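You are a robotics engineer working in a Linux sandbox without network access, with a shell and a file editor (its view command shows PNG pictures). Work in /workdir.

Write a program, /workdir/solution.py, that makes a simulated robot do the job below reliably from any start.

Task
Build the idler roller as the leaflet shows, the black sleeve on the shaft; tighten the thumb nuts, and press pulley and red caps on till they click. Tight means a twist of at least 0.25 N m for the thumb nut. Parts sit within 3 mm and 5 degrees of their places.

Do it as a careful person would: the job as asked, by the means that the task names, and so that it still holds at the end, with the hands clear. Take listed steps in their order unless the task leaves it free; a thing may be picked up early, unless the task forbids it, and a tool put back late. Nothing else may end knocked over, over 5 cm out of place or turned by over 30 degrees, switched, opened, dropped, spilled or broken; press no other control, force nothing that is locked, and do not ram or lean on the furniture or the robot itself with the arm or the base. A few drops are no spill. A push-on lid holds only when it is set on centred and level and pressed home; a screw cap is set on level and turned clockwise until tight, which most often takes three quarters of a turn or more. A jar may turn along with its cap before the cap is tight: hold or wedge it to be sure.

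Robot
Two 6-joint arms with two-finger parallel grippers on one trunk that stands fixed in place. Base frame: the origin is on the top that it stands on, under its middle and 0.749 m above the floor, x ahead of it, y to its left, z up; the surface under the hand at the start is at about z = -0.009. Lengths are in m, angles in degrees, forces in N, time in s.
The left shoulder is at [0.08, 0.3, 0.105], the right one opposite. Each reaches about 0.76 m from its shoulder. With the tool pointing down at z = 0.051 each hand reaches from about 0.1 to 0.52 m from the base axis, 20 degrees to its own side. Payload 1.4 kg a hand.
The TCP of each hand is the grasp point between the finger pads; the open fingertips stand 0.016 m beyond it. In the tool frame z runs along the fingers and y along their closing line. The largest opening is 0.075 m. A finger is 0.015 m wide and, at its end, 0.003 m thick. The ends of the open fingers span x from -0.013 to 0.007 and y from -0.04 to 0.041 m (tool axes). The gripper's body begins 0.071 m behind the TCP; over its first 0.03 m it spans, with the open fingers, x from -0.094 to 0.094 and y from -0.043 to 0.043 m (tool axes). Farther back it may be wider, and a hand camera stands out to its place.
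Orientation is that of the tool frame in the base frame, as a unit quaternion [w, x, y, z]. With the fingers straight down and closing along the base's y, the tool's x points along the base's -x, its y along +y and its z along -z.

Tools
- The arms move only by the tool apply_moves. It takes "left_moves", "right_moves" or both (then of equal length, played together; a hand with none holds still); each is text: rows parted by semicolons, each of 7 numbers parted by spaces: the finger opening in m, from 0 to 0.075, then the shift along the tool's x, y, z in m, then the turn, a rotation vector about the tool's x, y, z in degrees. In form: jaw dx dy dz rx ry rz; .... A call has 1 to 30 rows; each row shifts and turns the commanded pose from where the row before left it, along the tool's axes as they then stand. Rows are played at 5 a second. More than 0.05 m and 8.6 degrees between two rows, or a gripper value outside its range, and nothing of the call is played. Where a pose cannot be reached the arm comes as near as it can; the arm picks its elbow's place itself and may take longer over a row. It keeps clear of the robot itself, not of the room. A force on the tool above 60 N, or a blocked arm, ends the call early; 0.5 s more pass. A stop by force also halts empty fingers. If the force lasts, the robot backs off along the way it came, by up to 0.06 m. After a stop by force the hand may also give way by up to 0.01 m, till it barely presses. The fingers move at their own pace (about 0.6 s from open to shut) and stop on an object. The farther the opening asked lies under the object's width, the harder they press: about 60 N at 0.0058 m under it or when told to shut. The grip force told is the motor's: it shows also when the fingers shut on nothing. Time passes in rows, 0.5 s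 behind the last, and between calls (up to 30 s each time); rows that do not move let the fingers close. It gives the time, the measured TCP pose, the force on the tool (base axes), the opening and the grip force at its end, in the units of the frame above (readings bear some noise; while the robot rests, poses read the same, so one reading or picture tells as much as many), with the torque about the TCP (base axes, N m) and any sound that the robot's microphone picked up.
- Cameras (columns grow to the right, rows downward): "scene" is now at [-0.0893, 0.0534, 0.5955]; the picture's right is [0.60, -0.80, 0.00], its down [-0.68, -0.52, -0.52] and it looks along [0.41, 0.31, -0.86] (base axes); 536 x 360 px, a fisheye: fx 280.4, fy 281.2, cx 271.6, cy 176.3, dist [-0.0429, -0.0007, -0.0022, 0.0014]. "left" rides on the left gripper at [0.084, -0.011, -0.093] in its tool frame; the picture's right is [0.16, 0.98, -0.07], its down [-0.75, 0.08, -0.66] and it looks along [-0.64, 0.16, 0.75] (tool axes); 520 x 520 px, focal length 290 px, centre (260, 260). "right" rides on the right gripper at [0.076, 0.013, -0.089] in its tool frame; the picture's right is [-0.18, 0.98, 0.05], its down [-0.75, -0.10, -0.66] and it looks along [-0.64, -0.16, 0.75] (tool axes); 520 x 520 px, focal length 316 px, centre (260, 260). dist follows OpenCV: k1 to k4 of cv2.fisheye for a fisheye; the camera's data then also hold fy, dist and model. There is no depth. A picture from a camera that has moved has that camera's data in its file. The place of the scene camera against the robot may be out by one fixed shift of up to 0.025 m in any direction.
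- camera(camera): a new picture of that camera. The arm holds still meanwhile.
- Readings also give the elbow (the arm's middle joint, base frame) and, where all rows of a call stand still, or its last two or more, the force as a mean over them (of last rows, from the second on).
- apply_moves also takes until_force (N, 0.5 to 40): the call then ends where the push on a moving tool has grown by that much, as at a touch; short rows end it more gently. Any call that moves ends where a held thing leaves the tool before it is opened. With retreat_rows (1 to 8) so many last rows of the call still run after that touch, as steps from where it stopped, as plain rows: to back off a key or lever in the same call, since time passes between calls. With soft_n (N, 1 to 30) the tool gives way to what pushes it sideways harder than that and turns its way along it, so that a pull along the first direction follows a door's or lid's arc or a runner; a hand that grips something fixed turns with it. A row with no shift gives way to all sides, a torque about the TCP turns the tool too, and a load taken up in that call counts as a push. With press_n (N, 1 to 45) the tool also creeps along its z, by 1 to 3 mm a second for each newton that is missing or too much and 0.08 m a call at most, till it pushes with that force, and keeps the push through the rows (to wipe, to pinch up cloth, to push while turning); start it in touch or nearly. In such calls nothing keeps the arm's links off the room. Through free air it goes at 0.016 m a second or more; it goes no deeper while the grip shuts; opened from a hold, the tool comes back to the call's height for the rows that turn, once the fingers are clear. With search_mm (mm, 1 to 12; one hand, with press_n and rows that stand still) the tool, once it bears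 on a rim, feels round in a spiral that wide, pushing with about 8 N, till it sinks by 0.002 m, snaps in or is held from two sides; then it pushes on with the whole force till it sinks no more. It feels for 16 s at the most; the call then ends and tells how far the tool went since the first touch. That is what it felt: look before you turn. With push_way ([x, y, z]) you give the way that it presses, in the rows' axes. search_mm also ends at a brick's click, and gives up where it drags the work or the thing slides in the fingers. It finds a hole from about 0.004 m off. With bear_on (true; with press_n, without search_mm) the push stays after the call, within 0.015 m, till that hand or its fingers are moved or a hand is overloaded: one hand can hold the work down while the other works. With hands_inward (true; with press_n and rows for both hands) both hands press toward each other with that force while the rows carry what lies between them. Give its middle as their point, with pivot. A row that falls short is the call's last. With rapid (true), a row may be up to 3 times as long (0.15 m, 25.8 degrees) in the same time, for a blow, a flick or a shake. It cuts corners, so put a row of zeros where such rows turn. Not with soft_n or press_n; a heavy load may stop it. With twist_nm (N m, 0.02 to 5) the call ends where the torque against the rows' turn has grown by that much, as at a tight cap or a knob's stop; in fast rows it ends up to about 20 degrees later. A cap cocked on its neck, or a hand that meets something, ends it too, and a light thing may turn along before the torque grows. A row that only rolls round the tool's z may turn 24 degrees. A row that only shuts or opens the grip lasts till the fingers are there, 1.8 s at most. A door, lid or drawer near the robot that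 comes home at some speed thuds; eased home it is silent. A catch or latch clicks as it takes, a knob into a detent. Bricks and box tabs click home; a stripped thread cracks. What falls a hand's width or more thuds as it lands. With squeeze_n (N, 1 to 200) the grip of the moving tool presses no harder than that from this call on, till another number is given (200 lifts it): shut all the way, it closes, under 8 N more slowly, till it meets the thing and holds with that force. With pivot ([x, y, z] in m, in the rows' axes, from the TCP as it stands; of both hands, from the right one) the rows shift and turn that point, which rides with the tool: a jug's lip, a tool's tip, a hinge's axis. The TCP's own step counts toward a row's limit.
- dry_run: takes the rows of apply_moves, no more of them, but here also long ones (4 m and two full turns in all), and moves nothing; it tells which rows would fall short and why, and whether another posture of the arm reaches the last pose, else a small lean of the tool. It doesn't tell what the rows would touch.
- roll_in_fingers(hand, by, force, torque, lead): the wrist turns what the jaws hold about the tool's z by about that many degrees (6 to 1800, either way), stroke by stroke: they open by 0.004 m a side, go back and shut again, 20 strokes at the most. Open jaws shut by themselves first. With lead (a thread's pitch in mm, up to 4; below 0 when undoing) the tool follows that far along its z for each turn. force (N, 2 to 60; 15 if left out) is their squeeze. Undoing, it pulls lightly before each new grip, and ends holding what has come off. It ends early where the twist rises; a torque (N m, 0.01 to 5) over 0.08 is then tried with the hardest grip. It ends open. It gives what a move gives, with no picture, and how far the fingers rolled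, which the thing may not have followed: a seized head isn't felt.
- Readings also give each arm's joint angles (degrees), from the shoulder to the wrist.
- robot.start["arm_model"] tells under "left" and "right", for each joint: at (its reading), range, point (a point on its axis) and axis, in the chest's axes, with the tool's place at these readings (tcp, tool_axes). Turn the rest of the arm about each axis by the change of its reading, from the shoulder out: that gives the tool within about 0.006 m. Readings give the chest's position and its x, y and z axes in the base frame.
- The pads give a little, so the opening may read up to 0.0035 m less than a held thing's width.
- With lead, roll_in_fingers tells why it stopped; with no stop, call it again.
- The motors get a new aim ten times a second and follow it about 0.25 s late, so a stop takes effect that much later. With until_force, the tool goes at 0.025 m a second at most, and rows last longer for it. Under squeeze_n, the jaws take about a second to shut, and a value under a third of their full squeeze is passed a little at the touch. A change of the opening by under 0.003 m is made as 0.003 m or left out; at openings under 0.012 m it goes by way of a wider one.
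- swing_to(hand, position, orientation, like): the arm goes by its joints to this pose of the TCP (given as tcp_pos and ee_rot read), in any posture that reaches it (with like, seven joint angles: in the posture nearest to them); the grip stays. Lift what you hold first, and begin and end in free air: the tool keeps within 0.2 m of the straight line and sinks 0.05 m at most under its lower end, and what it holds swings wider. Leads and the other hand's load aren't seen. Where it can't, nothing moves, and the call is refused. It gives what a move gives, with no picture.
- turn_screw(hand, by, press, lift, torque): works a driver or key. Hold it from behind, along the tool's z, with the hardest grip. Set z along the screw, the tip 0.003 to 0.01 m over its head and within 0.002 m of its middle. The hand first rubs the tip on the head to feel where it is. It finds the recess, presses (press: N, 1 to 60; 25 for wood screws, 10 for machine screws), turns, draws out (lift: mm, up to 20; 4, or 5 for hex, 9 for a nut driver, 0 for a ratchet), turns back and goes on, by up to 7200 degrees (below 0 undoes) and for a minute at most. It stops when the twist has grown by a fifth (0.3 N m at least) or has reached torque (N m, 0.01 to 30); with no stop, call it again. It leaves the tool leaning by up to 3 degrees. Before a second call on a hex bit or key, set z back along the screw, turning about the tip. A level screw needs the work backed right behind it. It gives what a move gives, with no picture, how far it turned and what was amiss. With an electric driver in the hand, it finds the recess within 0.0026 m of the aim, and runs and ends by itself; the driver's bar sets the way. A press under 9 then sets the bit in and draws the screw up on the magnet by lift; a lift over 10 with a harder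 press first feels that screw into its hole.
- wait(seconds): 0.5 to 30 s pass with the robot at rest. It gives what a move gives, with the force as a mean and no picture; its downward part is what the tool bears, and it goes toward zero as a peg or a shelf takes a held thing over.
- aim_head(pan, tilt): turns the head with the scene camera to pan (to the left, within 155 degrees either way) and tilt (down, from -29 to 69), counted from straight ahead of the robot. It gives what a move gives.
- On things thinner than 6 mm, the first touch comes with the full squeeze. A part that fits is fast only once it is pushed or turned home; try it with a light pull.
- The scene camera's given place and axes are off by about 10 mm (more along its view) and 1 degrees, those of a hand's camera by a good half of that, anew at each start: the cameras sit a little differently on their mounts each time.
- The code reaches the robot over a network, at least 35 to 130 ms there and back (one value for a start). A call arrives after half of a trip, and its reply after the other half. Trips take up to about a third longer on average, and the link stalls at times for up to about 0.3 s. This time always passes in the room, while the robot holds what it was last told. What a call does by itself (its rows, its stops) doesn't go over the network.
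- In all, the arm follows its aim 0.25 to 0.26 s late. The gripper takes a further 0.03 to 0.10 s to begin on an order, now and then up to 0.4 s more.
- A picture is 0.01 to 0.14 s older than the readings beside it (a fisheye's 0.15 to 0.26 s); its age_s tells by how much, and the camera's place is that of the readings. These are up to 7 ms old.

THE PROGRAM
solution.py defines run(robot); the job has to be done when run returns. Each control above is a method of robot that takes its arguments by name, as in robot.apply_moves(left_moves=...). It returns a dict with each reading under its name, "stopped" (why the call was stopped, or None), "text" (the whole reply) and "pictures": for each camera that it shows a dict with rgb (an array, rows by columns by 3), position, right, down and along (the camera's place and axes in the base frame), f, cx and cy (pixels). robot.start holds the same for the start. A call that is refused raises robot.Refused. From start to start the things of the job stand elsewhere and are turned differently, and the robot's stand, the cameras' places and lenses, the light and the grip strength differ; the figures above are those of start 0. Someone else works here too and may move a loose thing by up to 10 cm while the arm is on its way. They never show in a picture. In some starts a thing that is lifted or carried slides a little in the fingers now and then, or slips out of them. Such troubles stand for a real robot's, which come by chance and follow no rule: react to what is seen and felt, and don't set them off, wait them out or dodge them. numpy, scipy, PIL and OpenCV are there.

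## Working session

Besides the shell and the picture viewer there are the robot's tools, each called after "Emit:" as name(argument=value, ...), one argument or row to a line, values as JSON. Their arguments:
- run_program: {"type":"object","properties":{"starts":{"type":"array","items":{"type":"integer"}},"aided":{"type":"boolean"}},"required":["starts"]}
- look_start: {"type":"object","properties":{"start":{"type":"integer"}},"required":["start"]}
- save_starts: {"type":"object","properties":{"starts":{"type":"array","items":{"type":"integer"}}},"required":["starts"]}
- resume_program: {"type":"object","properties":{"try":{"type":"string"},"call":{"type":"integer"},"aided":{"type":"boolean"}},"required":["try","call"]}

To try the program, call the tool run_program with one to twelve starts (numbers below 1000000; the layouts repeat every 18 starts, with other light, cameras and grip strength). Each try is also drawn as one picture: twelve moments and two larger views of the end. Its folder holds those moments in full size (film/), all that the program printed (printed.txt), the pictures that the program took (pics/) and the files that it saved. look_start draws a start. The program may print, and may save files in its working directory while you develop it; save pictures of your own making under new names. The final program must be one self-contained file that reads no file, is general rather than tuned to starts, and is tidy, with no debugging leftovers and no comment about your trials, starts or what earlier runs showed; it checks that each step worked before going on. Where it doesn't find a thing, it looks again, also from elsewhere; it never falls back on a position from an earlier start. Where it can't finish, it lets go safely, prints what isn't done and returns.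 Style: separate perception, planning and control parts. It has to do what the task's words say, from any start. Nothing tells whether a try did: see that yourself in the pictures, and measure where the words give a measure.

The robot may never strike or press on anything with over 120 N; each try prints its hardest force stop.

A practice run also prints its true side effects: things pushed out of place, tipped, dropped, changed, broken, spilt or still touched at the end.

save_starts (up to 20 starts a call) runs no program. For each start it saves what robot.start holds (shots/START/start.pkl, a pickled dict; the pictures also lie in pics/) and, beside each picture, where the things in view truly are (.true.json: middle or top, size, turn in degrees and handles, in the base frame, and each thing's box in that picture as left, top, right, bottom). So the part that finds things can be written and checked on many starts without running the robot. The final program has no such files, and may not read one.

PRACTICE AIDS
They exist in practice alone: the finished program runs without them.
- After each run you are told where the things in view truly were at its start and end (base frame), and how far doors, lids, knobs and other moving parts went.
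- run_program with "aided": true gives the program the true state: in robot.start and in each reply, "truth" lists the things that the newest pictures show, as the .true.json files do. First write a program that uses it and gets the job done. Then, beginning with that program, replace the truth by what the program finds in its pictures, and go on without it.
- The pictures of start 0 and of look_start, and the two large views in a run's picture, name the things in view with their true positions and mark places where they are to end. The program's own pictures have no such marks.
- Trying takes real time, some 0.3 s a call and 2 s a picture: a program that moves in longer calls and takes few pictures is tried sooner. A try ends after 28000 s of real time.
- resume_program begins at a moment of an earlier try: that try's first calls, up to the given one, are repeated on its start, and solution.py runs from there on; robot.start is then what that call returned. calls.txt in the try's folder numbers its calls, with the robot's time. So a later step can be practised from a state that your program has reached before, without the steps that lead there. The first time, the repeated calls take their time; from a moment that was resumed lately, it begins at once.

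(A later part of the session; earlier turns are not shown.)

```bash
cd /workdir && cat src/h_*.py src/i_*.py
```

```text
# ======================================================================================
# The job: getting to know the bench
# ======================================================================================

BLUE_TRAY, GREY_TRAY = (SHELL, SHAFT, SLEEVE, PULLEY), (CAP, NUT, RED_CAP)
CRADLES = {SHAFT: 4.0, SLEEVE: 7.2}     # how far above its tray's floor a part lies
SPOTS = np.array([(x, y, 0) for x in range(40, 760, 25) for y in range(-800, 801, 25)], float)


class Bench:
    """The two arms with their cameras, and what they have found."""

    def __init__(self, robot):
        self.robot, self.belief = robot, Belief()
        self.link, self.eyes = Link(robot, self.belief), Eyes(robot, self.belief)
        self.arms, self.bed = self.link.arms, self.belief.bed
        self.planner = Planner(self.belief, self.arms)
        self.leaflet, self.trays = None, []
        self.last_poses = {}    # kind -> where a part of it was known to be before it got lost
        self.unseen = {}        # kind -> for each of the SPOTS, the chance that a part there was overlooked since

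    def nearest_arms(self, point):
        return sorted(self.arms.values(), key=lambda arm: norm(arm_base(arm.side) - point))

    def park(self, arm):
        goal = self.planner.parkings[arm.side]
        if abs(goal - arm.joints).max() > 5:
            arm.renew_aim()
            arm.follow(self.planner.route(arm, goal), rest=0)

    def travel(self, arm, tool, opening=None, alone=True):
        if alone:
            self.park(self.arms[OPPOSITE[arm.side]])
        arm.renew_aim()
        arm.bias = np.zeros(6)
        arm.opening = arm.opening if opening is None else opening
        arm.follow(self.planner.route(arm, self.belief.joints(arm.side, tool)))
        if np.any(abs(arm.aim - arm.joints) > arm.trail(arm.joints, 0) + 1):
            arm.renew_aim()

    def picture_of(self, point, distance, yaw, pitch=15, arms=None):
        """A picture of a point, and the arm that took it: the best placed one, if any can."""
        for arm in arms or self.nearest_arms(point):
            tool = self.planner.view(arm.side, self.eyes.mounts[arm.side], point, distance, yaw, pitch)
            if tool is not None:
                with contextlib.suppress(NoWay):
                    self.travel(arm, tool, WIDE_OPEN)
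                    return self.eyes.picture(arm), arm
        return None, None

    def prepare(self):
        self.belief.things, self.trays = [], []
        for arm in self.arms.values():
            self.calibrate_camera(arm)
            arm.follow(joint_path([arm.joints, np.r_[arm.joints[0], PARKED[1:]]]), rest=0)
        self.find_bed()
        for arm in self.nearest_arms(self.bed.middle):
            self.calibrate_arm(arm)
        for kinds, way in ((GREY_TRAY, 1), (BLUE_TRAY, -1)):
            self.last_poses.update(dict.fromkeys(kinds, self.bed.pose @ pose(X * 300 * way) @ ALONG_X))
            self.survey(kinds)
            self.measure_tray(kinds)
            self.survey(kinds)

    def calibrate_camera(self, arm):
        arm.renew_aim()
        shots = []
        for opening in (WIDE_OPEN, 15, 45):
            arm.set_jaws(opening)
            shots.append((self.eyes.finger_picture(arm), round(arm.width, 1)))
        self.eyes.mounts[arm.side], self.eyes.whites[arm.side], support = fit_mount(arm.side, shots)
        return support

    def find_bed(self):
        """Finds the bed, and the leaflet that stands behind it, with the head camera."""
        def beds_in(picture):
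            return detect(picture, BED, self.belief.table, BED.rests, lambda point: norm(point[:2]) < 620,
                          height_doubt=0.3, leniency=0.67)

        for pan in (0, 35, -35, 15, -15):
            self.robot.aim_head(pan=pan, tilt=55)
            beds = beds_in(head_picture(self.eyes.shot("scene")))
            if beds:
                break
        else:
            raise Trouble("the bed is not to be seen")
        frame = beds[0].pose
        frame = pose((*frame[:2, 3], self.belief.table), rot(Z * (bearing(frame[:, 0]) % 180 - 180)))
        self.belief.put(self.bed, frame, spread((25, 25, 40), 3))
        self.belief.lay(self.bed, frame, 0.05, spread(0, 0.02))
        self.robot.aim_head(pan=float(bearing(apply(frame, Y * 250))), tilt=45)
        _, leaflet = find_leaflet(head_picture(self.eyes.shot("scene")), frame)
        self.leaflet = inv(frame) @ leaflet
        self.furnish()

    def furnish(self):
        """Tells the planner of the leaflet, the wall behind it and the trays, which were measured from the bed."""
        half, depth, height = LEAFLET_SIZE
        card = Shape([Prism([(-depth - 5, 0), (depth, 0), (0, height + 10)], -half - 5, half + 5, ALONG_X, spacing=50)])
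        wall = Shape([Box(-1500, 1500, depth, depth + 200, -100, 1000)])
        origin = shifted(self.bed.pose, Z * -self.belief.table)
        self.planner.furnish([(shape, origin @ place) for shape, place in [(card, self.leaflet), (wall, self.leaflet), *self.trays]])

    def spot_bed(self, picture, arm):
        """Whether the bed is found in a picture, though it may be well off where it was believed to be."""
        fits = detect(picture, BED, self.belief.table, BED.rests, lambda point: norm(point - self.bed.middle) < 160, height_doubt=20)
        return any(self.eyes.follow(picture, arm, self.bed, BED.nearest(fit.pose, self.bed.pose)) for fit in fits[:1])

    def calibrate_arm(self, arm):
        """Looks at the bed from several sides, which shows how the arm's readings are off."""
        seen = False
        for distance, yaw, pitch in ((300, 0, 30), (250, 50, 15), (200, 0, 5), (250, -50, 15), (230, 0, 40)):
            picture, _ = self.picture_of(self.bed.middle, distance, yaw, pitch, [arm])
            if picture and seen:
                self.eyes.follow(picture, arm, self.bed)
            elif picture:
                seen = self.spot_bed(picture, arm)
        if not seen:
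            raise Trouble(f"the {arm.side} camera does not find the bed")
        self.furnish()

    def check_bed(self):
        """Makes sure of where the bed stands."""
        for yaw in (0, 40, -40, 80, -80):
            picture, arm = self.picture_of(self.bed.middle, 290, yaw)
            if picture and self.eyes.follow(picture, arm, self.bed):
                return
            self.belief.shake(self.bed, 30, 8)
            if picture and self.spot_bed(picture, arm):
                return
        raise Trouble("the bed is not to be seen")

    def survey(self, kinds):
        """Looks over a tray till all parts of these kinds are found."""
        lookouts = self.lookouts(kinds, np.ones(len(SPOTS)), tidy=True)
        while self.missing(kinds) and (lookout := next(lookouts, None)):
            self.take_stock(*lookout, self.missing(kinds))

    def missing(self, kinds):
        return [kind for kind in kinds if len(self.belief.all(kind)) < kind.count]

    def lookouts(self, kinds, unseen, tidy=False):
        """Pictures, with the arms that took them, of where parts of these kinds most likely are. Tidy parts lie together."""
        spots = SPOTS + Z * self.belief.table
        near = cdist(spots, spots) < 85
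        for shape, frame in self.planner.fixed_solids()[:2]:
            unseen[shape.distance(apply(inv(frame), spots + Z * 5)) < 10] = 0
        for attempt in range(14):
            around = [self.last_poses[kinds[0]][:3, 3]] + [thing.middle for thing in self.belief.loose(kinds) if tidy]
            chance = unseen * (1 + (norm((spots - np.mean(around, 0))[:, :2]) / 220)**2)**-4
            index = np.argmax(near @ chance)
            unseen[near[index]] *= 0.6
            picture, arm = self.picture_of(spots[index], 230, (0, 30, -30)[attempt % 3])
            if picture:
                unseen[picture.frames(spots, 40) & picture.shows(spots + Z * 12, [self.bed.solid]) & (norm(spots - picture.eye) < 280)] *= 0.3
                yield picture, arm

    def search(self, kind):
        """Looks for the parts of a kind that got lost; they may lie anyhow, on the bed too."""
        lookouts = self.lookouts([kind], self.unseen.setdefault(kind, np.ones(len(SPOTS))))
        inspected = []
        while self.missing([kind]) and (lookout := next(lookouts, None)):
            self.check_stock(*lookout)
            for thing in self.strays(lookout[0], kind)[:3]:
                if self.missing([kind]) and not any(overlap(kind, thing.pose, kind, frame) for frame in inspected):
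                    inspected.append(thing.pose)
                    self.inspect(thing)

    def strays(self, picture, kind, where=lambda point: True):
        """What looks like parts of a kind, lying anyhow, and is none of the known things; the likeliest first."""
        def within_sight(point):
            return where(point) and norm(point - picture.eye) < 340 and norm(ARM_FEET[:, :2] - point[:2]).min() > 60

        def on_bed(point):
            return within_sight(point) and BED.shape.distance(apply(inv(self.bed.pose), [point]))[0] < 35

        levels = ((TRAY_FLOOR, within_sight), (AXIS_Z + 4, on_bed))
        blockers = self.planner.fixed_solids()[:1] + [thing.solid for thing in self.belief.things if picture.frames(thing.middle, -100)]
        fits = [fit for level, there in levels for fit in detect(
            picture, kind, self.belief.table + level, kind.rests, there, blockers, leniency=FAINT)]
        return [Thing(kind, fit.pose, support=fit.support) for fit in sorted(fits, key=lambda fit: -fit.support)
                if not any(overlap(kind, fit.pose, other.kind, other.pose, 4 if other.kind is kind else -1) for other in self.belief.things)]

    def inspect(self, thing):
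        """Looks closely at a find from several sides, and notes it if it is really there."""
        kind, views, guesses = thing.kind, [], [thing.pose]
        for yaw in (0, 50, -50):
            picture, arm = self.picture_of(thing.middle, 165 + kind.shape.radius / 2, yaw)
            if picture:
                views.append((picture, self.eyes.in_front_of(picture, thing)))
                guesses += [stray.pose for stray in self.strays(picture, kind, lambda point: norm(point - thing.middle) < 35)[:2]]
                fit = reconcile(views, kind, guesses)
                thing.pose, thing.support = fit.pose, fit.support
                if not supported(kind, fit, FAINT) and fit.shown > 0.5:
                    return
        if sum(stands_out(picture, kind, fit) for picture, _ in views) > 1 and supported(kind, fit, DOUBTFUL if kind is SLEEVE else FAINT):
            self.belief.put(thing, self.facing(kind, thing.pose, self.last_poses[kind][:3, 2]), spread(4, 5))
            shift, tilt = gap(thing.pose, self.resting(thing)[0])
            if shift < 8 and tilt < 9:
                self.lay(thing)

    @staticmethod
    def facing(kind, frame, outward):
        """The pulley's faces look alike, but only the one that faced right in the tray can go outward."""
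        return kind.reversed(frame) if kind is PULLEY and frame[:3, 2] @ outward < 0 else frame

    def measure_tray(self, kinds):
        def parts():
            if not self.belief.loose(kinds):
                raise Trouble("no parts are to be seen")
            return np.array([thing.middle for thing in self.belief.loose(kinds)])

        pictures = []
        for yaw in (35, -35):
            picture, arm = self.picture_of(parts().mean(0), 300, yaw)
            if picture:
                self.take_stock(picture, arm, kinds)
                pictures.append(picture)
        frame, size = find_tray(pictures, parts(), self.belief.table)
        self.trays.append((tray_shape(*size), inv(self.bed.pose) @ frame))
        self.furnish()

    def take_stock(self, picture, arm, kinds):
        """Adds the parts of these kinds that the picture shows lying in their tray, the usual way up."""
        self.check_stock(picture, arm)
        floors = {kind: self.belief.table + TRAY_FLOOR + CRADLES.get(kind, 0) for kind in kinds}
        finds = [(fit, kind) for kind in kinds for fit in detect(
            picture, kind, floors[kind], kind.rests[:kind.usual], lambda point: norm(point - picture.eye) < 380, self.planner.fixed_solids()[:1])]
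        for fit, kind in sorted(finds, key=lambda find: -find[0].support):
            if kind in CRADLES and picture.colour("blue")[surroundings(picture, kind.shape, fit.pose)].mean() < 0.6:
                continue
            rivals = [other for other in self.belief.things if overlap(kind, fit.pose, other.kind, other.pose, 8)]
            if not rivals and not self.missing([kind]):
                rivals = [min(self.belief.all(kind), key=lambda other: other.support)]
            if all(rival is not self.bed and rival.support < fit.support - 0.12 for rival in rivals):
                self.forget(*rivals)
                frame = self.facing(kind, fit.pose, self.bed.pose[:3, 0])
                if self.missing([kind]):
                    self.note(picture, arm, Thing(kind, frame, support=fit.support), frame, floors[kind])

    def check_stock(self, picture, arm):
        """Corrects the loose things in the picture, and forgets those that are gone."""
        for thing in self.belief.loose((BED, *PARTS)):
            if picture.frames(thing.middle) and norm(thing.middle - picture.eye) < 380 and not self.review(picture, arm, thing):
                if thing is not self.bed and picture.contour(*thing.solid, self.eyes.in_front_of(picture, thing))[1] > 0.9:
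                    self.forget(thing)

    def review(self, picture, arm, thing):
        """Whether a loose thing is seen, though it may lie otherwise than was believed."""
        fit = self.eyes.follow(picture, arm, thing)
        frame = None if thing is self.bed else self.eyes.better_pose(picture, thing, fit)
        if frame is not None:
            self.note(picture, arm, thing, frame)
        return bool(fit) or frame is not None

    def note(self, picture, arm, thing, frame, floor=None):
        self.belief.put(thing, frame)
        self.lay(thing, floor)
        self.eyes.follow(picture, arm, thing, frame)

    def lay(self, thing, floor=None):
        """Tells the belief that the thing lies in one of its rests."""
        self.belief.lay(thing, *self.resting(thing, floor))

    def resting(self, thing, floor=None):
        """The nearest pose in which the thing can lie at this height or on whatever is under it, and the doubts of its height and tilt."""
        kind, axis = thing.kind, thing.pose[:3, 2]
        height_doubt, tilt_doubt = 0.6, spread(0, 0.3)
        if floor is None:
            under = np.r_[thing.middle[:2], self.belief.table + 3]
            on_bed, *in_trays = [shape.distance(apply(inv(frame), [under]))[0] < 0 for shape, frame in [self.bed.solid, *self.planner.fixed_solids()]]
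            cradle = any(in_trays) * CRADLES.get(kind, 0) / 2
            floor = self.belief.table + (PLATE * self.belief.scale if on_bed else any(in_trays) * TRAY_FLOOR + cradle)
< truncated lines 274-276 >
            resting = turned(thing.pose, swing(axis, rot(unit(np.cross(Z, axis)) * slant) @ Z))
            tilt_doubt = spread(0, (0.3, 0.3, 0.3 if kind is SHELL and thing.pose[2, 1] > 0.9 else 60), resting)
            if kind is SHELL and thing.pose[2, 1] > 0.9:
                resting = turned(resting, swing(resting[:3, 1], Z))
        else:
            up = thing.pose[:3, np.argmax(abs(thing.pose[2, :3]))]
            resting = turned(thing.pose, swing(up, Z * np.sign(up[2])))
        return shifted(resting, Z * (floor - apply(resting, kind.shape.points)[:, 2].min())), height_doubt, tilt_doubt

    def forget(self, *things):
        for thing in things:
            self.belief.things.remove(thing)
            if thing.support:
                self.last_poses[thing.kind] = thing.pose
                self.unseen.pop(thing.kind, None)


# ======================================================================================
# The job: taking things, putting them down and pushing them
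# ======================================================================================

FINGERTIPS = np.array([1, 0, TIP])
# By what shift and tilt a part may be seen off its place, before the later steps bring it home.
PLAY = {SHELL: (2.2, 5), SHAFT: (6, 7), SLEEVE: (3.5, 3), PULLEY: (9, 8), CAP: (2.2, 5), NUT: (6.5, 10), RED_CAP: (3, 12)}


def spiral(way, count=18):
    """Offsets that circle a way ever wider."""
    across = unit(np.cross(way, X if abs(way[2]) > 0.5 else Z))
    return [rot(way * 62 * k) @ across * (0.8 + 0.11 * k) for k in range(count)]


class Hands(Bench):
    """Takes things and brings them to a place on the bed, watching with the hand camera all the way."""

    def __init__(self, robot):
        super().__init__(robot)
        self.origins = {}   # held thing -> the pose from which it was taken

    def look(self, arm, *things):
        """Takes a picture; returns which of the things, held or not, are missed in it."""
        picture = self.eyes.picture(arm)
        return [thing for thing in things
                if not (self.eyes.follow_held if thing in arm.held else self.eyes.follow)(picture, arm, thing)]

    def see(self, arm, *things):
        """Takes a picture that has to show these things; looks a little farther for those that it misses."""
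        missed = self.look(arm, *things)
        for thing in missed:
            self.belief.shake(thing, 6, 4 if thing is self.bed else 12)
        for thing in missed and self.look(arm, *missed):
            if thing is not self.bed and thing not in arm.held:
                self.forget(thing)
            raise Trouble(f"the {thing.kind.name} is not where it was")

    def measure(self, arm, thing, shift, tilt, picture=None, leniency=LIKELY):
        """Whether a built-in thing is seen; if so its place, doubtful by this much in its own axes, is corrected."""
        place, picture = thing.place, picture or self.eyes.picture(arm)
        self.belief.shake(self.bed, 1, 0.5)
        if not self.eyes.follow(picture, arm, self.bed):
            return False
        self.belief.tie(thing, place, spread(shift, tilt, thing.pose))
        slides = int(np.broadcast_to(shift, 3)[2] * 1.5)
        starts = [thing.pose @ pose(Z * 1.5 * k) for k in range(-slides, slides + 1)]
        seen = self.eyes.follow(picture, arm, thing, *starts, leniency=leniency)
        self.belief.mount(thing, inv(self.bed.pose) @ thing.pose if seen else place)
        return bool(seen)

    def confirm(self, arm, thing, place, leniency=LIKELY):
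        """Checks that a thing which was let go sits at its place; if not, it counts as loose again."""
        seen, (most_shift, most_tilt) = None, PLAY[thing.kind]
        if thing.kind is SHELL and place[2, 1] < 0:
            most_tilt *= 3      # the upper shell will roll it straight
        for yaw in (None, 30, -30):
            picture = None
            if yaw:
                picture, arm = self.picture_of(thing.middle, 190, yaw)
            self.belief.mount(thing, place)
            if arm and self.measure(arm, thing, 2, 6, picture, leniency):
                seen, (shift, tilt) = thing.place, gap(thing.place, place)
                if shift < most_shift and tilt < most_tilt:
                    return self.belief.mount(thing, place)
        self.belief.tie(thing, place if seen is None else seen, spread(1.5, 5))
        if seen is None:
            self.forget(thing)
        raise Trouble(f"the {thing.kind.name} does not sit at its place")

    def grip(self, arm, thing, grasp, width):
        """Shuts the fingers; returns the thing's pose in the tool frame."""
        arm.set_jaws(0, squeeze_n=200)
        arm.load = thing.kind.weight
        if not -4.5 < arm.width - width < 2:
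            self.forget(*{thing} & {*self.belief.loose()})
            raise Trouble(f"the fingers missed the {thing.kind.name}")
        return pose((inv(arm.tool) @ thing.pose @ grasp)[:3, 3] * [1, 0, 1]) @ inv(grasp)

    def take(self, arm, thing, grasp, width):
        """Picks the thing up with the tool at this pose in its frame, unless it lies otherwise than it seemed."""
        def above(height):
            return shifted(thing.pose @ grasp, Z * height)

        heights = apply(thing.pose, thing.kind.shape.points)[:, 2] - apply(above(0), FINGERTIPS)[2]
        clear, last_bit = heights.max() + 5, 2.0 * (heights.min() > -1)
        self.travel(arm, above(LOOK_HEIGHT), min(WIDE_OPEN, width + 30))
        self.belief.shake(thing, 2, 3)
        planned = thing.pose
        self.review(self.eyes.picture(arm), arm, thing)
        if max(gap(thing.pose, planned)) > 15:
            return False
        self.see(arm, thing)
        arm.opening = width + GAP_TO_TAKE
        arm.glide(above(clear))
        self.see(arm, thing)
        arm.settle(above(clear), (3, 2, 4, 3, 3, 3))
        arm.glide(above(last_bit))
        self.see(arm, thing)
        for height in (last_bit, last_bit + 2, last_bit + 4):
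            if height > last_bit:
                self.link.relax(arm)
                arm.sink(-3)
            goal = arm.raised(above(0), height)
            if arm.settle(goal, (1.3, 1.5, 1.3, 2, 2, 2), tries=3):
                break
        if gap(arm.tool, goal)[0] > 4:
            raise Trouble(f"the fingers do not get round the {thing.kind.name}")
        if height:
            arm.sink(arm.tool[2, 3] - above(-last_bit)[2, 3])
        arm.held[thing] = Fit(self.grip(arm, thing, grasp, width), spread((1, 0.4, 0.8), (1.5, 2, 1.5)))
        self.origins[thing] = thing.pose
        self.lift(arm, 25)
        self.see(arm, thing)
        return True

    def lift(self, arm, height):
        """Raises the hand straight up, or by the shoulder where that is out of reach. If it is held back, it lets go."""
        start, goal = arm.tool, shifted(arm.tool, Z * height)
        if joint_margin(self.belief.rough_joints(arm.side, goal)) > 0:
            arm.glide(goal)
        else:
            arm.sink(-height)
        if goal[2, 3] - arm.tool[2, 3] > 11:
            arm.glide(start)
            if arm.opening < arm.width - 3:
                self.release(arm)
            else:
                arm.set_jaws(arm.width - 4)
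            raise Trouble(f"the {arm.side} hand is caught")

    def bring(self, arm, thing, errand):
        """Carries a held thing to an errand's first station; returns the turn of it that suits the hand best."""
        grasp = inv(arm.held[thing].pose)
        _, spin = self.planner.reach(arm.side, thing, errand, grasp, arm.width, GAP_TO_LEAVE, reserve=0)
        if spin is None:
            raise Trouble(f"the {thing.kind.name} sits badly in the fingers")
        self.travel(arm, errand.stations[0] @ spin @ grasp)
        return spin

    def fetch(self, kind, places, sides=tuple(SIDES), wish=Errand.wish):
        """Gets a part into a hand that can hold it at all these places on the bed, and to the first of them.

        Returns the arm, the thing and the places, turned as the hand has the thing.
        """
        stopover_cost = STOPOVER_COST
        for _ in range(MOST_STOPOVERS + 4):
            if kind not in self.unseen or not self.belief.loose([kind]):
                self.search(kind)
            things = self.belief.loose([kind])
            if not things:
                raise Trouble(f"no {kind.name} is to be seen")
            errand = Errand([self.bed.pose @ place for place in places], sides, wish)
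            in_the_way = [thing for thing in things if gap(thing.pose, errand.stations[-1])[0] < 30]
            leg = self.planner.first_leg(in_the_way or things, errand, stopover_cost)
            if not leg:
                self.forget(*things)
                raise Trouble(f"no hand can bring a {kind.name} to its place")
            arm = self.arms[leg.side]
            if not self.take(arm, leg.thing, leg.grasp, leg.width):
                continue
            if not leg.stopover:
                return arm, leg.thing, places @ self.bring(arm, leg.thing, errand)
            self.set_down(arm, leg.thing, leg.stopover.stations[-1] @ self.bring(arm, leg.thing, leg.stopover))
            stopover_cost *= 3
        raise Trouble(f"the {kind.name} does not come to lie as needed")

    def set_down(self, arm, thing, frame):
        """Lays a held thing down from a little above this pose."""
        self.look(arm, thing)
        arm.glide(shifted(frame, Z * 4) @ inv(arm.held[thing].pose))
        arm.settle(shifted(frame, Z * 3), (2, 2, 2, 3, 3, 3), arm.held[thing].pose, tries=3)
        arm.sink((arm.tool @ arm.held[thing].pose)[2, 3] - frame[2, 3] + 3)
        self.release(arm, GAP_TO_TAKE)
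        self.lay(thing)
        if abs(arm.tool[2, 1]) > 0.4:
            arm.glide(arm.tool @ pose(Z * -15))
        self.lift(arm, LOOK_HEIGHT)
        self.see(arm, thing)

    def release(self, arm, gap_wanted=GAP_TO_LEAVE):
        """Opens the fingers, though not so far that they wedge themselves between other things."""
        with contextlib.suppress(Trouble):
            self.link.relax(arm)
        for thing, grip in arm.held.items():
            self.belief.put(thing, arm.tool @ grip.pose)
            self.belief.constrain({**self.belief.hand_slopes(arm.side, arm.joints, thing.pose), thing: np.eye(6)},
                                  np.zeros(6), spread(2, 4))
        arm.held, gripped = {}, arm.width
        for _ in range(2):
            arm.set_jaws(gripped + gap_wanted + 1)
            if arm.width > arm.opening - 2:
                return
        arm.set_jaws(max(arm.width - 3, gripped + 3))

    def place_of(self, arm, carried):
        """Where on the bed a pose that the hand carries is."""
        return inv(self.bed.pose) @ arm.tool @ carried

    def align(self, arm, thing, place, tolerances, at=np.eye(4)):
        """Brings the held thing to a place on the bed, as closely as the camera confirms.

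        The tolerances hold at a pose in the held thing's frame.
        """
        for leeway in (1.2, 1.2, 1.2, 1.4, 1.6, 2, 2.5, 3, 4, 6):
            self.see(arm, self.bed, thing)
            goal, carried = self.bed.pose @ place @ at, arm.held[thing].pose @ at
            if norm(arm.misfit(goal, tolerances, carried)[0]) < leeway:
                return
            if not arm.settle(goal, tolerances, carried, tries=6) and leeway in (1.4, 2.5):
                arm.friction, arm.bias = np.zeros((2, 6))
                arm.renew_aim()
        raise Trouble(f"the {thing.kind.name} cannot be lined up")

    def hover(self, arm, thing, place, height, tolerances):
        """Lines the held thing up at the pose from which it sinks by this height to a place."""
        self.belief.shake(self.bed, 1, 0.5)
        self.see(arm, self.bed, thing)
        above = inv(self.bed.pose) @ arm.raised(self.bed.pose @ place, height)
        arm.glide(self.bed.pose @ shifted(above, Z * 2) @ inv(arm.held[thing].pose))
        self.align(arm, thing, above, tolerances)

    def lower(self, arm, carried, place, enough, offsets):
        """Whether a carried pose gets down to within enough of a place; where it lands short, it feels for the way in."""
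        def height():
            return self.place_of(arm, carried)[2, 3] - place[2, 3]

        arm.sink(height() + 2.5)
        push = Push(arm, carried, -Z)
        return self.link.wriggle([push], 4, offsets, lambda: height() < enough)

    def touch(self, arm, thing, point, way, force, opening, doubt, short=2, others=(), final=None):
        """Puts the fingertips a little short of a point of a built-in thing; returns their pose in the tool frame.

        The hand stands so that it can push the thing to a final place, with the other arm as it is or at others.
        """
        place, others = thing.place, [self.arms[OPPOSITE[arm.side]].joints, *others]
        self.belief.mount(thing, place if final is None else final)
        face, run_up = pose(apply(thing.pose, point), self.bed.pose[:3, :3]), gap(place, thing.place)[0]
        tool = self.planner.pushing(arm.side, face[:3, 3], way, force, opening, others, run_up)
        tips, face = None if tool is None else inv(tool) @ shifted(face, -way * GAP_TO_PUSH), inv(thing.pose) @ face
        self.belief.mount(thing, place)
        if tips is None:
            raise Trouble(f"the {arm.side} hand cannot get at the {thing.kind.name}")
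        self.travel(arm, shifted(thing.pose @ face, Z * 5 - way * 24) @ inv(tips), opening, alone=False)
        for distance in (short + 10, short + 2):
            self.measure(arm, thing, doubt, 0.05)
            arm.glide(shifted(thing.pose @ face, -way * distance) @ inv(tips))
        if not self.measure(arm, thing, np.minimum(doubt, 2), 0.05):
            raise Trouble(f"the {thing.kind.name} is not seen at its place")
        arm.settle(shifted(thing.pose @ face, -way * short), (1.3, 1.2, 1.2, 2, 2, 2), tips, tries=6)
        if gap(arm.tool @ tips, shifted(thing.pose @ face, -way * short))[0] > 5:
            raise Trouble(f"something is in the {arm.side} hand's way")
        return tips

    def free_hands(self):
        """Gets both hands clear of the work; what one still holds goes back to where it was taken."""
        for arm in self.arms.values():
            for thing, grip in arm.held.items():
                thing.pose = arm.tool @ grip.pose
            arm.set_jaws(arm.opening)
            if arm.held and arm.width < 3:
                self.forget(arm.held.popitem()[0])
            if not arm.held and arm.width > arm.opening + 3:
                self.release(arm)
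            if arm.tool[2, 3] < self.belief.table + 100:
                self.lift(arm, self.belief.table + 110 - arm.tool[2, 3])
        for arm in self.arms.values():
            for thing, grip in list(arm.held.items()):
                try:
                    self.travel(arm, shifted(self.origins[thing], Z * 25) @ inv(grip.pose))
                finally:
                    self.set_down(arm, thing, self.origins[thing])
```

```bash
cd /workdir && cat src/a_*.py src/c_*.py
```

```text
"""Builds the idler roller with two arms, guided by the hand cameras.

Lengths are in mm and angles in degrees; poses are 4 x 4 matrices in the base frame.
The file has five parts: models, perception, planning, control and the job.
"""
import contextlib
import functools
import itertools
import re
from collections.abc import Callable
from dataclasses import dataclass

import cv2
import numpy as np
from numpy.lib.stride_tricks import sliding_window_view
from scipy.linalg import block_diag
from scipy.spatial.distance import cdist
from scipy.spatial.transform import Rotation

cv2.setNumThreads(1)


class Trouble(Exception):
    """A step did not work."""


class NoWay(Trouble):
    """An arm cannot get to where it should go, and has not set out."""


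# ======================================================================================
# Models: geometry
# ======================================================================================

X, Y, Z = np.eye(3)


def norm(v):
    return np.linalg.norm(v, axis=-1)


def unit(v):
    v = np.asarray(v, float)
    return v / np.maximum(norm(v), 1e-12)[..., None]


def rot(vector):
    """Rotation matrix of a rotation vector."""
    return cv2.Rodrigues(np.radians(np.asarray(vector, float)))[0]


def rotvec(matrix):
    return Rotation.from_matrix(matrix[:3, :3]).as_rotvec(degrees=True)


def pose(position=(0, 0, 0), matrix=np.eye(3)):
    result = np.eye(4)
    result[:3, :3], result[:3, 3] = matrix, position
    return result


def turn(vector):
    return pose(matrix=rot(vector))


def inv(frame):
    return pose(-frame[:3, :3].T @ frame[:3, 3], frame[:3, :3].T)


def apply(frame, points):
    return np.asarray(points, float) @ frame[:3, :3].T + frame[:3, 3]


def shifted(frame, shift):
    return pose(frame[:3, 3] + shift, frame[:3, :3])


def turned(frame, vector, about=None):
    """The frame turned by a rotation vector of the base frame, about a point or itself."""
    about = frame[:3, 3] if about is None else np.asarray(about)
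    return pose(about, rot(vector)) @ shifted(frame, -about)


def swing(a, b):
    """The smallest rotation vector that takes direction a to direction b."""
    axis = np.cross(a, b)
    return unit(axis) * np.degrees(np.arctan2(norm(axis), np.dot(a, b)))


def angle(a, b):
    return np.degrees(np.arccos(np.clip(unit(a) @ unit(b), -1, 1)))


def bearing(v):
    return np.degrees(np.arctan2(v[1], v[0]))


def heading(yaw):
    return rot(Z * yaw)[:, 0]


def gap(a, b):
    """Distance and angle between two poses."""
    cosine = (np.sum(a[:3, :3] * b[:3, :3]) - 1) / 2
    return norm(a[:3, 3] - b[:3, 3]), np.degrees(np.arccos(np.clip(cosine, -1, 1)))


def way_in(frame, shift):
    """Poses on a straight way that begins this shift away from the frame and ends at it."""
    return [shifted(frame, shift * share) for share in (1, 0.3, 0)]


def line(a, b, step, turn_step=6.0):
    """Poses on the straight way from a (left out) to b."""
    shift, vector = b[:3, 3] - a[:3, 3], rotvec(b @ inv(a))
    count = max(1, int(np.ceil(max(norm(shift) / step, norm(vector) / turn_step))))
    return [shifted(turned(a, vector * k / count), shift * k / count) for k in range(1, count + 1)]


# ======================================================================================
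# Models: the arms
# ======================================================================================

SIDES = {"left": 1, "right": -1}
OPPOSITE = {"left": "right", "right": "left"}
DOWN = np.diag([-1.0, 1.0, -1.0])
JOINT_LOW = np.array([-148, -88, -88, -178, -88, -118.0])
JOINT_HIGH = np.array([148, 118, 85, -2, 88, 118.0])
JOINT_AXES = (Z, Y, Y, Y, X, Z)
LINKS = ((0, 0, 0), (20, 0, 0), (0, 0, 264), (245, 0, 60), (0, 0, -74), (0, 0, 0))
WRIST_TO_TOOL = pose((-44, 0, -166.3), DOWN)


def arm_base(side):
    return np.array([60.0, 300.0 * SIDES[side], 105.0])


def link_frames(side, joints):
    frames, frame = [], pose(arm_base(side))
    for link, axis, value in zip(LINKS, JOINT_AXES, joints):
        frame = frame @ pose(link, rot(axis * value))
        frames.append(frame)
    return frames


def forward(side, joints):
    return link_frames(side, joints)[-1] @ WRIST_TO_TOOL


def jacobian(side, joints, point):
    """Shift of a point on the hand, and turn of the hand, for a degree of each joint."""
    frames = link_frames(side, joints)
    axes = np.array([frame[:3, :3] @ axis for frame, axis in zip(frames, JOINT_AXES)])
    levers = point - np.array([frame[:3, 3] for frame in frames])
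    return np.hstack([np.radians(np.cross(axes, levers)), axes]).T


def inverse(side, tools):
    """Joint angles for a tool pose, or an array of poses; not a number where out of reach."""
    x, y, z = np.moveaxis((tools @ inv(WRIST_TO_TOOL))[..., :3, 3] - arm_base(side), -1, 0)
    yaw = np.arctan2(y, x)
    a, b, c = np.moveaxis(tools[..., :3, :3] @ DOWN, (-2, -1), (0, 1))
    a, b = np.cos(yaw) * a + np.sin(yaw) * b, np.cos(yaw) * b - np.sin(yaw) * a
    pitch, lean, roll = np.arctan2(a[2], c[2]), np.arcsin(np.clip(-b[2], -1, 1)), np.arctan2(b[0], b[1])
    out = np.hypot(x, y) - LINKS[1][0] - LINKS[4][2] * np.sin(pitch)
    up = z - LINKS[4][2] * np.cos(pitch)
    upper, fore, span = norm(LINKS[2]), norm(LINKS[3]), np.hypot(out, up)
    span = np.where((span > 50) & (span < upper + fore + 5), np.minimum(span, upper + fore - 0.3), np.nan)
    shoulder = np.arctan2(out, up) - np.arccos((upper**2 + span**2 - fore**2) / (2 * upper * span))
    elbow = (np.pi - np.arccos((upper**2 + fore**2 - span**2) / (2 * upper * fore))
             - np.arctan2(LINKS[3][0], LINKS[3][2]))
    return np.degrees(np.stack([yaw, shoulder, elbow, pitch - shoulder - elbow, lean, roll], -1))


# ======================================================================================
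# Models: the hand and the parts, at their nominal size
# ======================================================================================

TIP = 15.0
FINGER_RAILS = np.array([
    [(7.0, 0.0, TIP), (8.7, 0.9, -11.2), (8.2, 3.6, -51.7), (6.2, 5.3, -63.6)],
    [(7.0, 2.8, TIP), (6.8, 7.8, -11.2), (7.3, 25.1, -51.7), (6.5, 26.0, -63.6)],
    [(-5.1, 1.2, TIP), (-26.2, 4.7, -9.0), (-49.6, 12.4, -35.0), (-79.1, 21.0, -63.0)],
    [(-5.1, 0.0, TIP), (-26.2, 0.7, -9.0), (-49.6, 2.4, -35.0), (-79.1, 6.0, -63.0)]])

PEDESTAL_X, STUD_Y, AXIS_Z, STUD_TOP = 56.8, 28.0, 35.3, 59.8
SHELL_HALF, SHAFT_HALF, HEAD, SLEEVE_HALF, PULLEY_HALF = 15.2, 83.0, 5.0, 40.0, 8.1
EAR, ARCH, NIPPLE_TOP, NUT_HEIGHT, RED_HEIGHT = 11.6, 17.4, 25.1, 20.0, 12.6
PLATE, TRAY_FLOOR, TRAY_RIM = 8.7, 4.0, 14.5
NUT_SLANT = 68.0                        # from upright, of a nut that lies on the rims of its head and neck
LEAFLET_SIZE = (210.0, 96.0, 265.0)     # half width, half depth, height


@functools.lru_cache(maxsize=64)
def hand_shape(side, opening):
    half, way = opening / 2, SIDES[side]
    fingers = [Finger((FINGER_RAILS + half * Y) * [1, sign, 1]) for sign in (1, -1)]
    plate = Prism(rectangle(-31, 6.6, way * (half - 35.6), way * (half + 23.6)), -69.8, -63.6)
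    shape = Shape(fingers + [plate, Prism(rectangle(-80, -8, -47, 47), -110, -72, spacing=20)])
    x, _, z = shape.points.T
    shape.weights *= ((x > -11) | (z > -40)) * (z > -71) * np.where(shape.sharp & (z < -55), 0.4, 1)
    return shape


def mirrored(profile):
    return profile + [(radius, -z) for radius, z in reversed(profile)]


def bed_solids():
    solids = [Prism(rectangle(-99.8, 99.8, -47.8, 47.8), 2.0, PLATE, spacing=4)]
    pedestal = ([(-38.7, 9.3), (38.7, 9.3), (38.7, AXIS_Z)] + arc((0, AXIS_Z), 11.3, 0, -180)
                + [(-38.7, AXIS_Z)])
    for x in (-PEDESTAL_X, PEDESTAL_X):
        solids.append(Prism(pedestal, x - 11.8, x + 11.8, ALONG_X, spacing=2.5))
        solids += [Lathe(rectangle(0, 2.4, AXIS_Z, STUD_TOP), pose((x, y, 0)), facets=20)
                   for y in (-STUD_Y, STUD_Y)]
    return solids


def cap_solids():
    body = ([(38.7, 0.3), (38.7, EAR)] + arc((0, 0), ARCH, 42, 138, 10)
            + [(-38.7, EAR), (-38.7, 0.3)] + arc((0, 0), 11.4, 178.5, 1.5, 12))
    nipple = [(0, ARCH - 0.2), (2.7, ARCH - 0.2), (2.7, 24.5), (2.1, NIPPLE_TOP), (0, NIPPLE_TOP)]
    holes = [Mouth(3.25, pose((0, y, EAR - 0.25))) for y in (-STUD_Y, STUD_Y)]
    return [Prism(body, -11.8, 11.8, ALONG_X), Lathe(nipple, facets=20)] + holes


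def tray_shape(length, width):
    """A tray, with its rims thickened by what their place may be off."""
    a, b, rim = length / 2 + 4, width / 2 + 4, 8
    rims = [(-a, a, -b, rim - b), (-a, a, b - rim, b), (-a, rim - a, -b, b), (a - rim, a, -b, b)]
    return Shape([Box(-a, a, -b, b, -10, TRAY_FLOOR)] + [Box(*rim, -10, TRAY_RIM) for rim in rims])


def grasps(contact, closing, approach, width, depths, tilts, aside=0.0, awkward=0):
    """Ways to hold a part: (contact point, tool pose from that point, width, awkwardness).

    The fingertips stand a depth beyond the contact, which lies aside along the tool's x.
    """
    axes = np.array([np.cross(closing, approach), closing, approach]).T
    return [(np.array(contact, float), pose(matrix=axes @ rot(Y * tilt)) @ pose((-aside, 0, depth - TIP)),
             width, awkward + rank + (tilt / 60)**2) for tilt in tilts for rank, depth in enumerate(depths)]


SPINS = [turn(Z * spin) for spin in range(0, 360, 10)]
HALF_TURN = [np.eye(4), turn(Z * 180)]
SPINS_AND_FLIPS = SPINS + [turn(X * 180) @ spin for spin in SPINS]
TILTS = range(-50, 51, 10)


@dataclass(eq=False)
class Kind:
    """A kind of part. Its rests are the turns it can lie in, the usual ones first."""

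    name: str
    colour: str
    solids: list
    symmetries: list
    rests: list
    holds: list = ()
    count: int = 1
    usual: int = 1
    leans: tuple = (15,) * 4        # by how much it may lean as it is let go, and still settle in each rest
    support: float = 0.6            # least share of its contour that shows as edges
    size_doubt: float = 0.005       # share by which its apparent size misleads about its distance
    weight: float = 0.0             # N

    def resize(self, scale):
        self.shape = shape = Shape(self.solids, scale)
        inner = np.random.default_rng(0).uniform(shape.low, shape.high, (1500, 3))
        self.core = inner[shape.distance(inner) < -0.8][:40]
        self.grasps = np.array([pose(contact * scale) @ tool for contact, tool, _, _ in self.holds])
        self.widths = np.array([width * scale for _, _, width, _ in self.holds])
        self.awkward = np.array([awkward for _, _, _, awkward in self.holds])
        return self

    @property
    def round(self):
        return len(self.symmetries) >= len(SPINS)

    def lying(self, rest, yaw, floor):
        """The pose of the part as it lies on a floor point."""
        matrix = rot(Z * yaw) @ rot(rest)
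        points = self.shape.points @ matrix.T
        return pose(floor - np.r_[(matrix @ self.shape.middle)[:2], points[:, 2].min()], matrix)

    def reversed(self, frame):
        """The part end for end, or a shell turned over."""
        return frame @ pose(self.shape.middle, rot((Z if self is SHELL else X) * 180)) @ pose(-self.shape.middle)

    def nearest(self, frame, other):
        """Of the poses that look the same as frame, the one turned most like other."""
        same = frame @ np.array(self.symmetries)
        best = same[np.argmax(np.sum(same[:, :3, :3] * other[:3, :3], (1, 2)))]
        if self.round:
            return pose(best[:3, 3], rot(swing(other[:3, 2], best[:3, 2])) @ other[:3, :3])
        return best


BED = Kind("bed", "green", bed_solids(), HALF_TURN, [X * 0], support=0.45, size_doubt=0.0015)
SHELL = Kind(
    "shell", "bronze",
    [Lathe(mirrored([(7.4, SHELL_HALF), (14.1, SHELL_HALF), (14.85, 14.45), (14.85, 13.3),
                     (14.1, 12.6), (11.0, 12.6)]), half=True)],
    [np.eye(4), turn(Y * 180)], [X * 90, X * -90, X * 0],
    grasps((0, 9, 0), Z, Y, 30.4, (5, 3), TILTS) + grasps((0, 11, 0), Z, -Y, 30.4, (6,), TILTS)
    + grasps((0, 2, 0), X, -Y, 22.0, (1.7,), (0,), aside=-1)
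    + [hold for x in (-11, 11) for hold in grasps((x, 2.5, 0), Z, Y, 30.4, (2.5,), (-20, 0, 20), aside=1, awkward=6)]
    + [hold for y in (-1, 1) for way in (X, -X)
       for hold in grasps((0, 2, 14), way, unit([0, y, -1]), 29.5, (3,), (-5, 5), awkward=8)],
    count=4, usual=2, leans=(40, 105, 12), support=0.52, weight=0.15)
SHAFT_PROFILE = [(0, -SHAFT_HALF), (10.2, -SHAFT_HALF), (10.9, 0.7 - SHAFT_HALF), (10.9, 4.3 - SHAFT_HALF),
                 (10.2, HEAD - SHAFT_HALF), (6.95, HEAD - SHAFT_HALF), (6.95, SHAFT_HALF - 1.2), (5.8, SHAFT_HALF), (0, SHAFT_HALF)]
SHAFT_ENDS = Kind("shaft, with few points along its sides", "grey", [Lathe(SHAFT_PROFILE, spacing=10)], SPINS, [])
SHAFT = Kind(
    "shaft", "grey", [Lathe(SHAFT_PROFILE, spacing=3)],
    SPINS, [X * 90], [hold for way in (Y, -Y) for hold in grasps((0, 0, -3), way, X, 14.0, (6,), TILTS)],
    support=0.45, size_doubt=0.03, weight=1.8)
SLEEVE = Kind(
    "sleeve", "grey", [Lathe(mirrored([(7.2, SLEEVE_HALF), (11.6, SLEEVE_HALF), (11.8, 39.8)]), spacing=2.5)],
    SPINS_AND_FLIPS, [X * 90, X * 0],
    [hold for z in (0, -10, -20) for hold in grasps((0, 0, z), Y, X, 24.0, (6,), (*TILTS, -35), aside=1, awkward=-0.15 * z)],
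    weight=1.5)
PULLEY = Kind(
    "pulley", "yellow",
    [Lathe(mirrored([(7.3, 7.3), (8.1, PULLEY_HALF), (19.8, PULLEY_HALF), (20, 7.9), (20, 6),
                     (15.3, 1.4)]), facets=56)],
    SPINS, [X * 90, X * 0], [hold for way in (Y, -Y) for hold in grasps((0, 0, 0), way, X, 40.0, (8, 4), TILTS, aside=-1)],
    weight=0.3)
CAP = Kind(
    "bearing cap", "green", cap_solids(), HALF_TURN, [X * 0, Y * 90],
    grasps((0, -30, 6), X, -Z, 24.0, (4, 2), TILTS)
    + [hold for way in (Z, -Z) for y in (-22, 22) for hold in grasps((-7, y, 6), way, X, 12.0, (3,), (-20, 0, 20), aside=1, awkward=3)],
    count=2, leans=(50, 15), size_doubt=0.003, weight=1.1)
NUT = Kind(
    "thumb nut", "grey",
    [Lathe([(3.3, 0), (7.3, 0), (7.3, 10.5), (12.45, 11.1), (12.45, 19.2), (11.7, NUT_HEIGHT),
            (3.3, NUT_HEIGHT)])],
    SPINS, [X * 0, X * 90, X * 180, X * NUT_SLANT],
    grasps((0, 0, 15.5), Y, -Z, 24.5, (4,), TILTS) + grasps((0, 0, 13), Y, Z, 24.5, (2,), (-40, 40)),
    count=4, size_doubt=0.03, weight=0.45)
RED_CAP = Kind(
    "red cap", "red",
    [Lathe([(0, 9), (3.1, 9), (3.1, 0.3), (7, 0), (7, 9.9), (5, RED_HEIGHT), (0, RED_HEIGHT)], facets=32)],
    SPINS, [X * 0, X * 90, X * 180],
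    grasps((0, 0, 6.5), Y, -Z, 14.0, (3.5, 2), TILTS) + grasps((0, 0, 5), Y, Z, 14.0, (2,), (-40, 40)),
    count=2, support=0.7, size_doubt=0.01)
PARTS = (SHELL, SHAFT, SLEEVE, PULLEY, CAP, NUT, RED_CAP)
```

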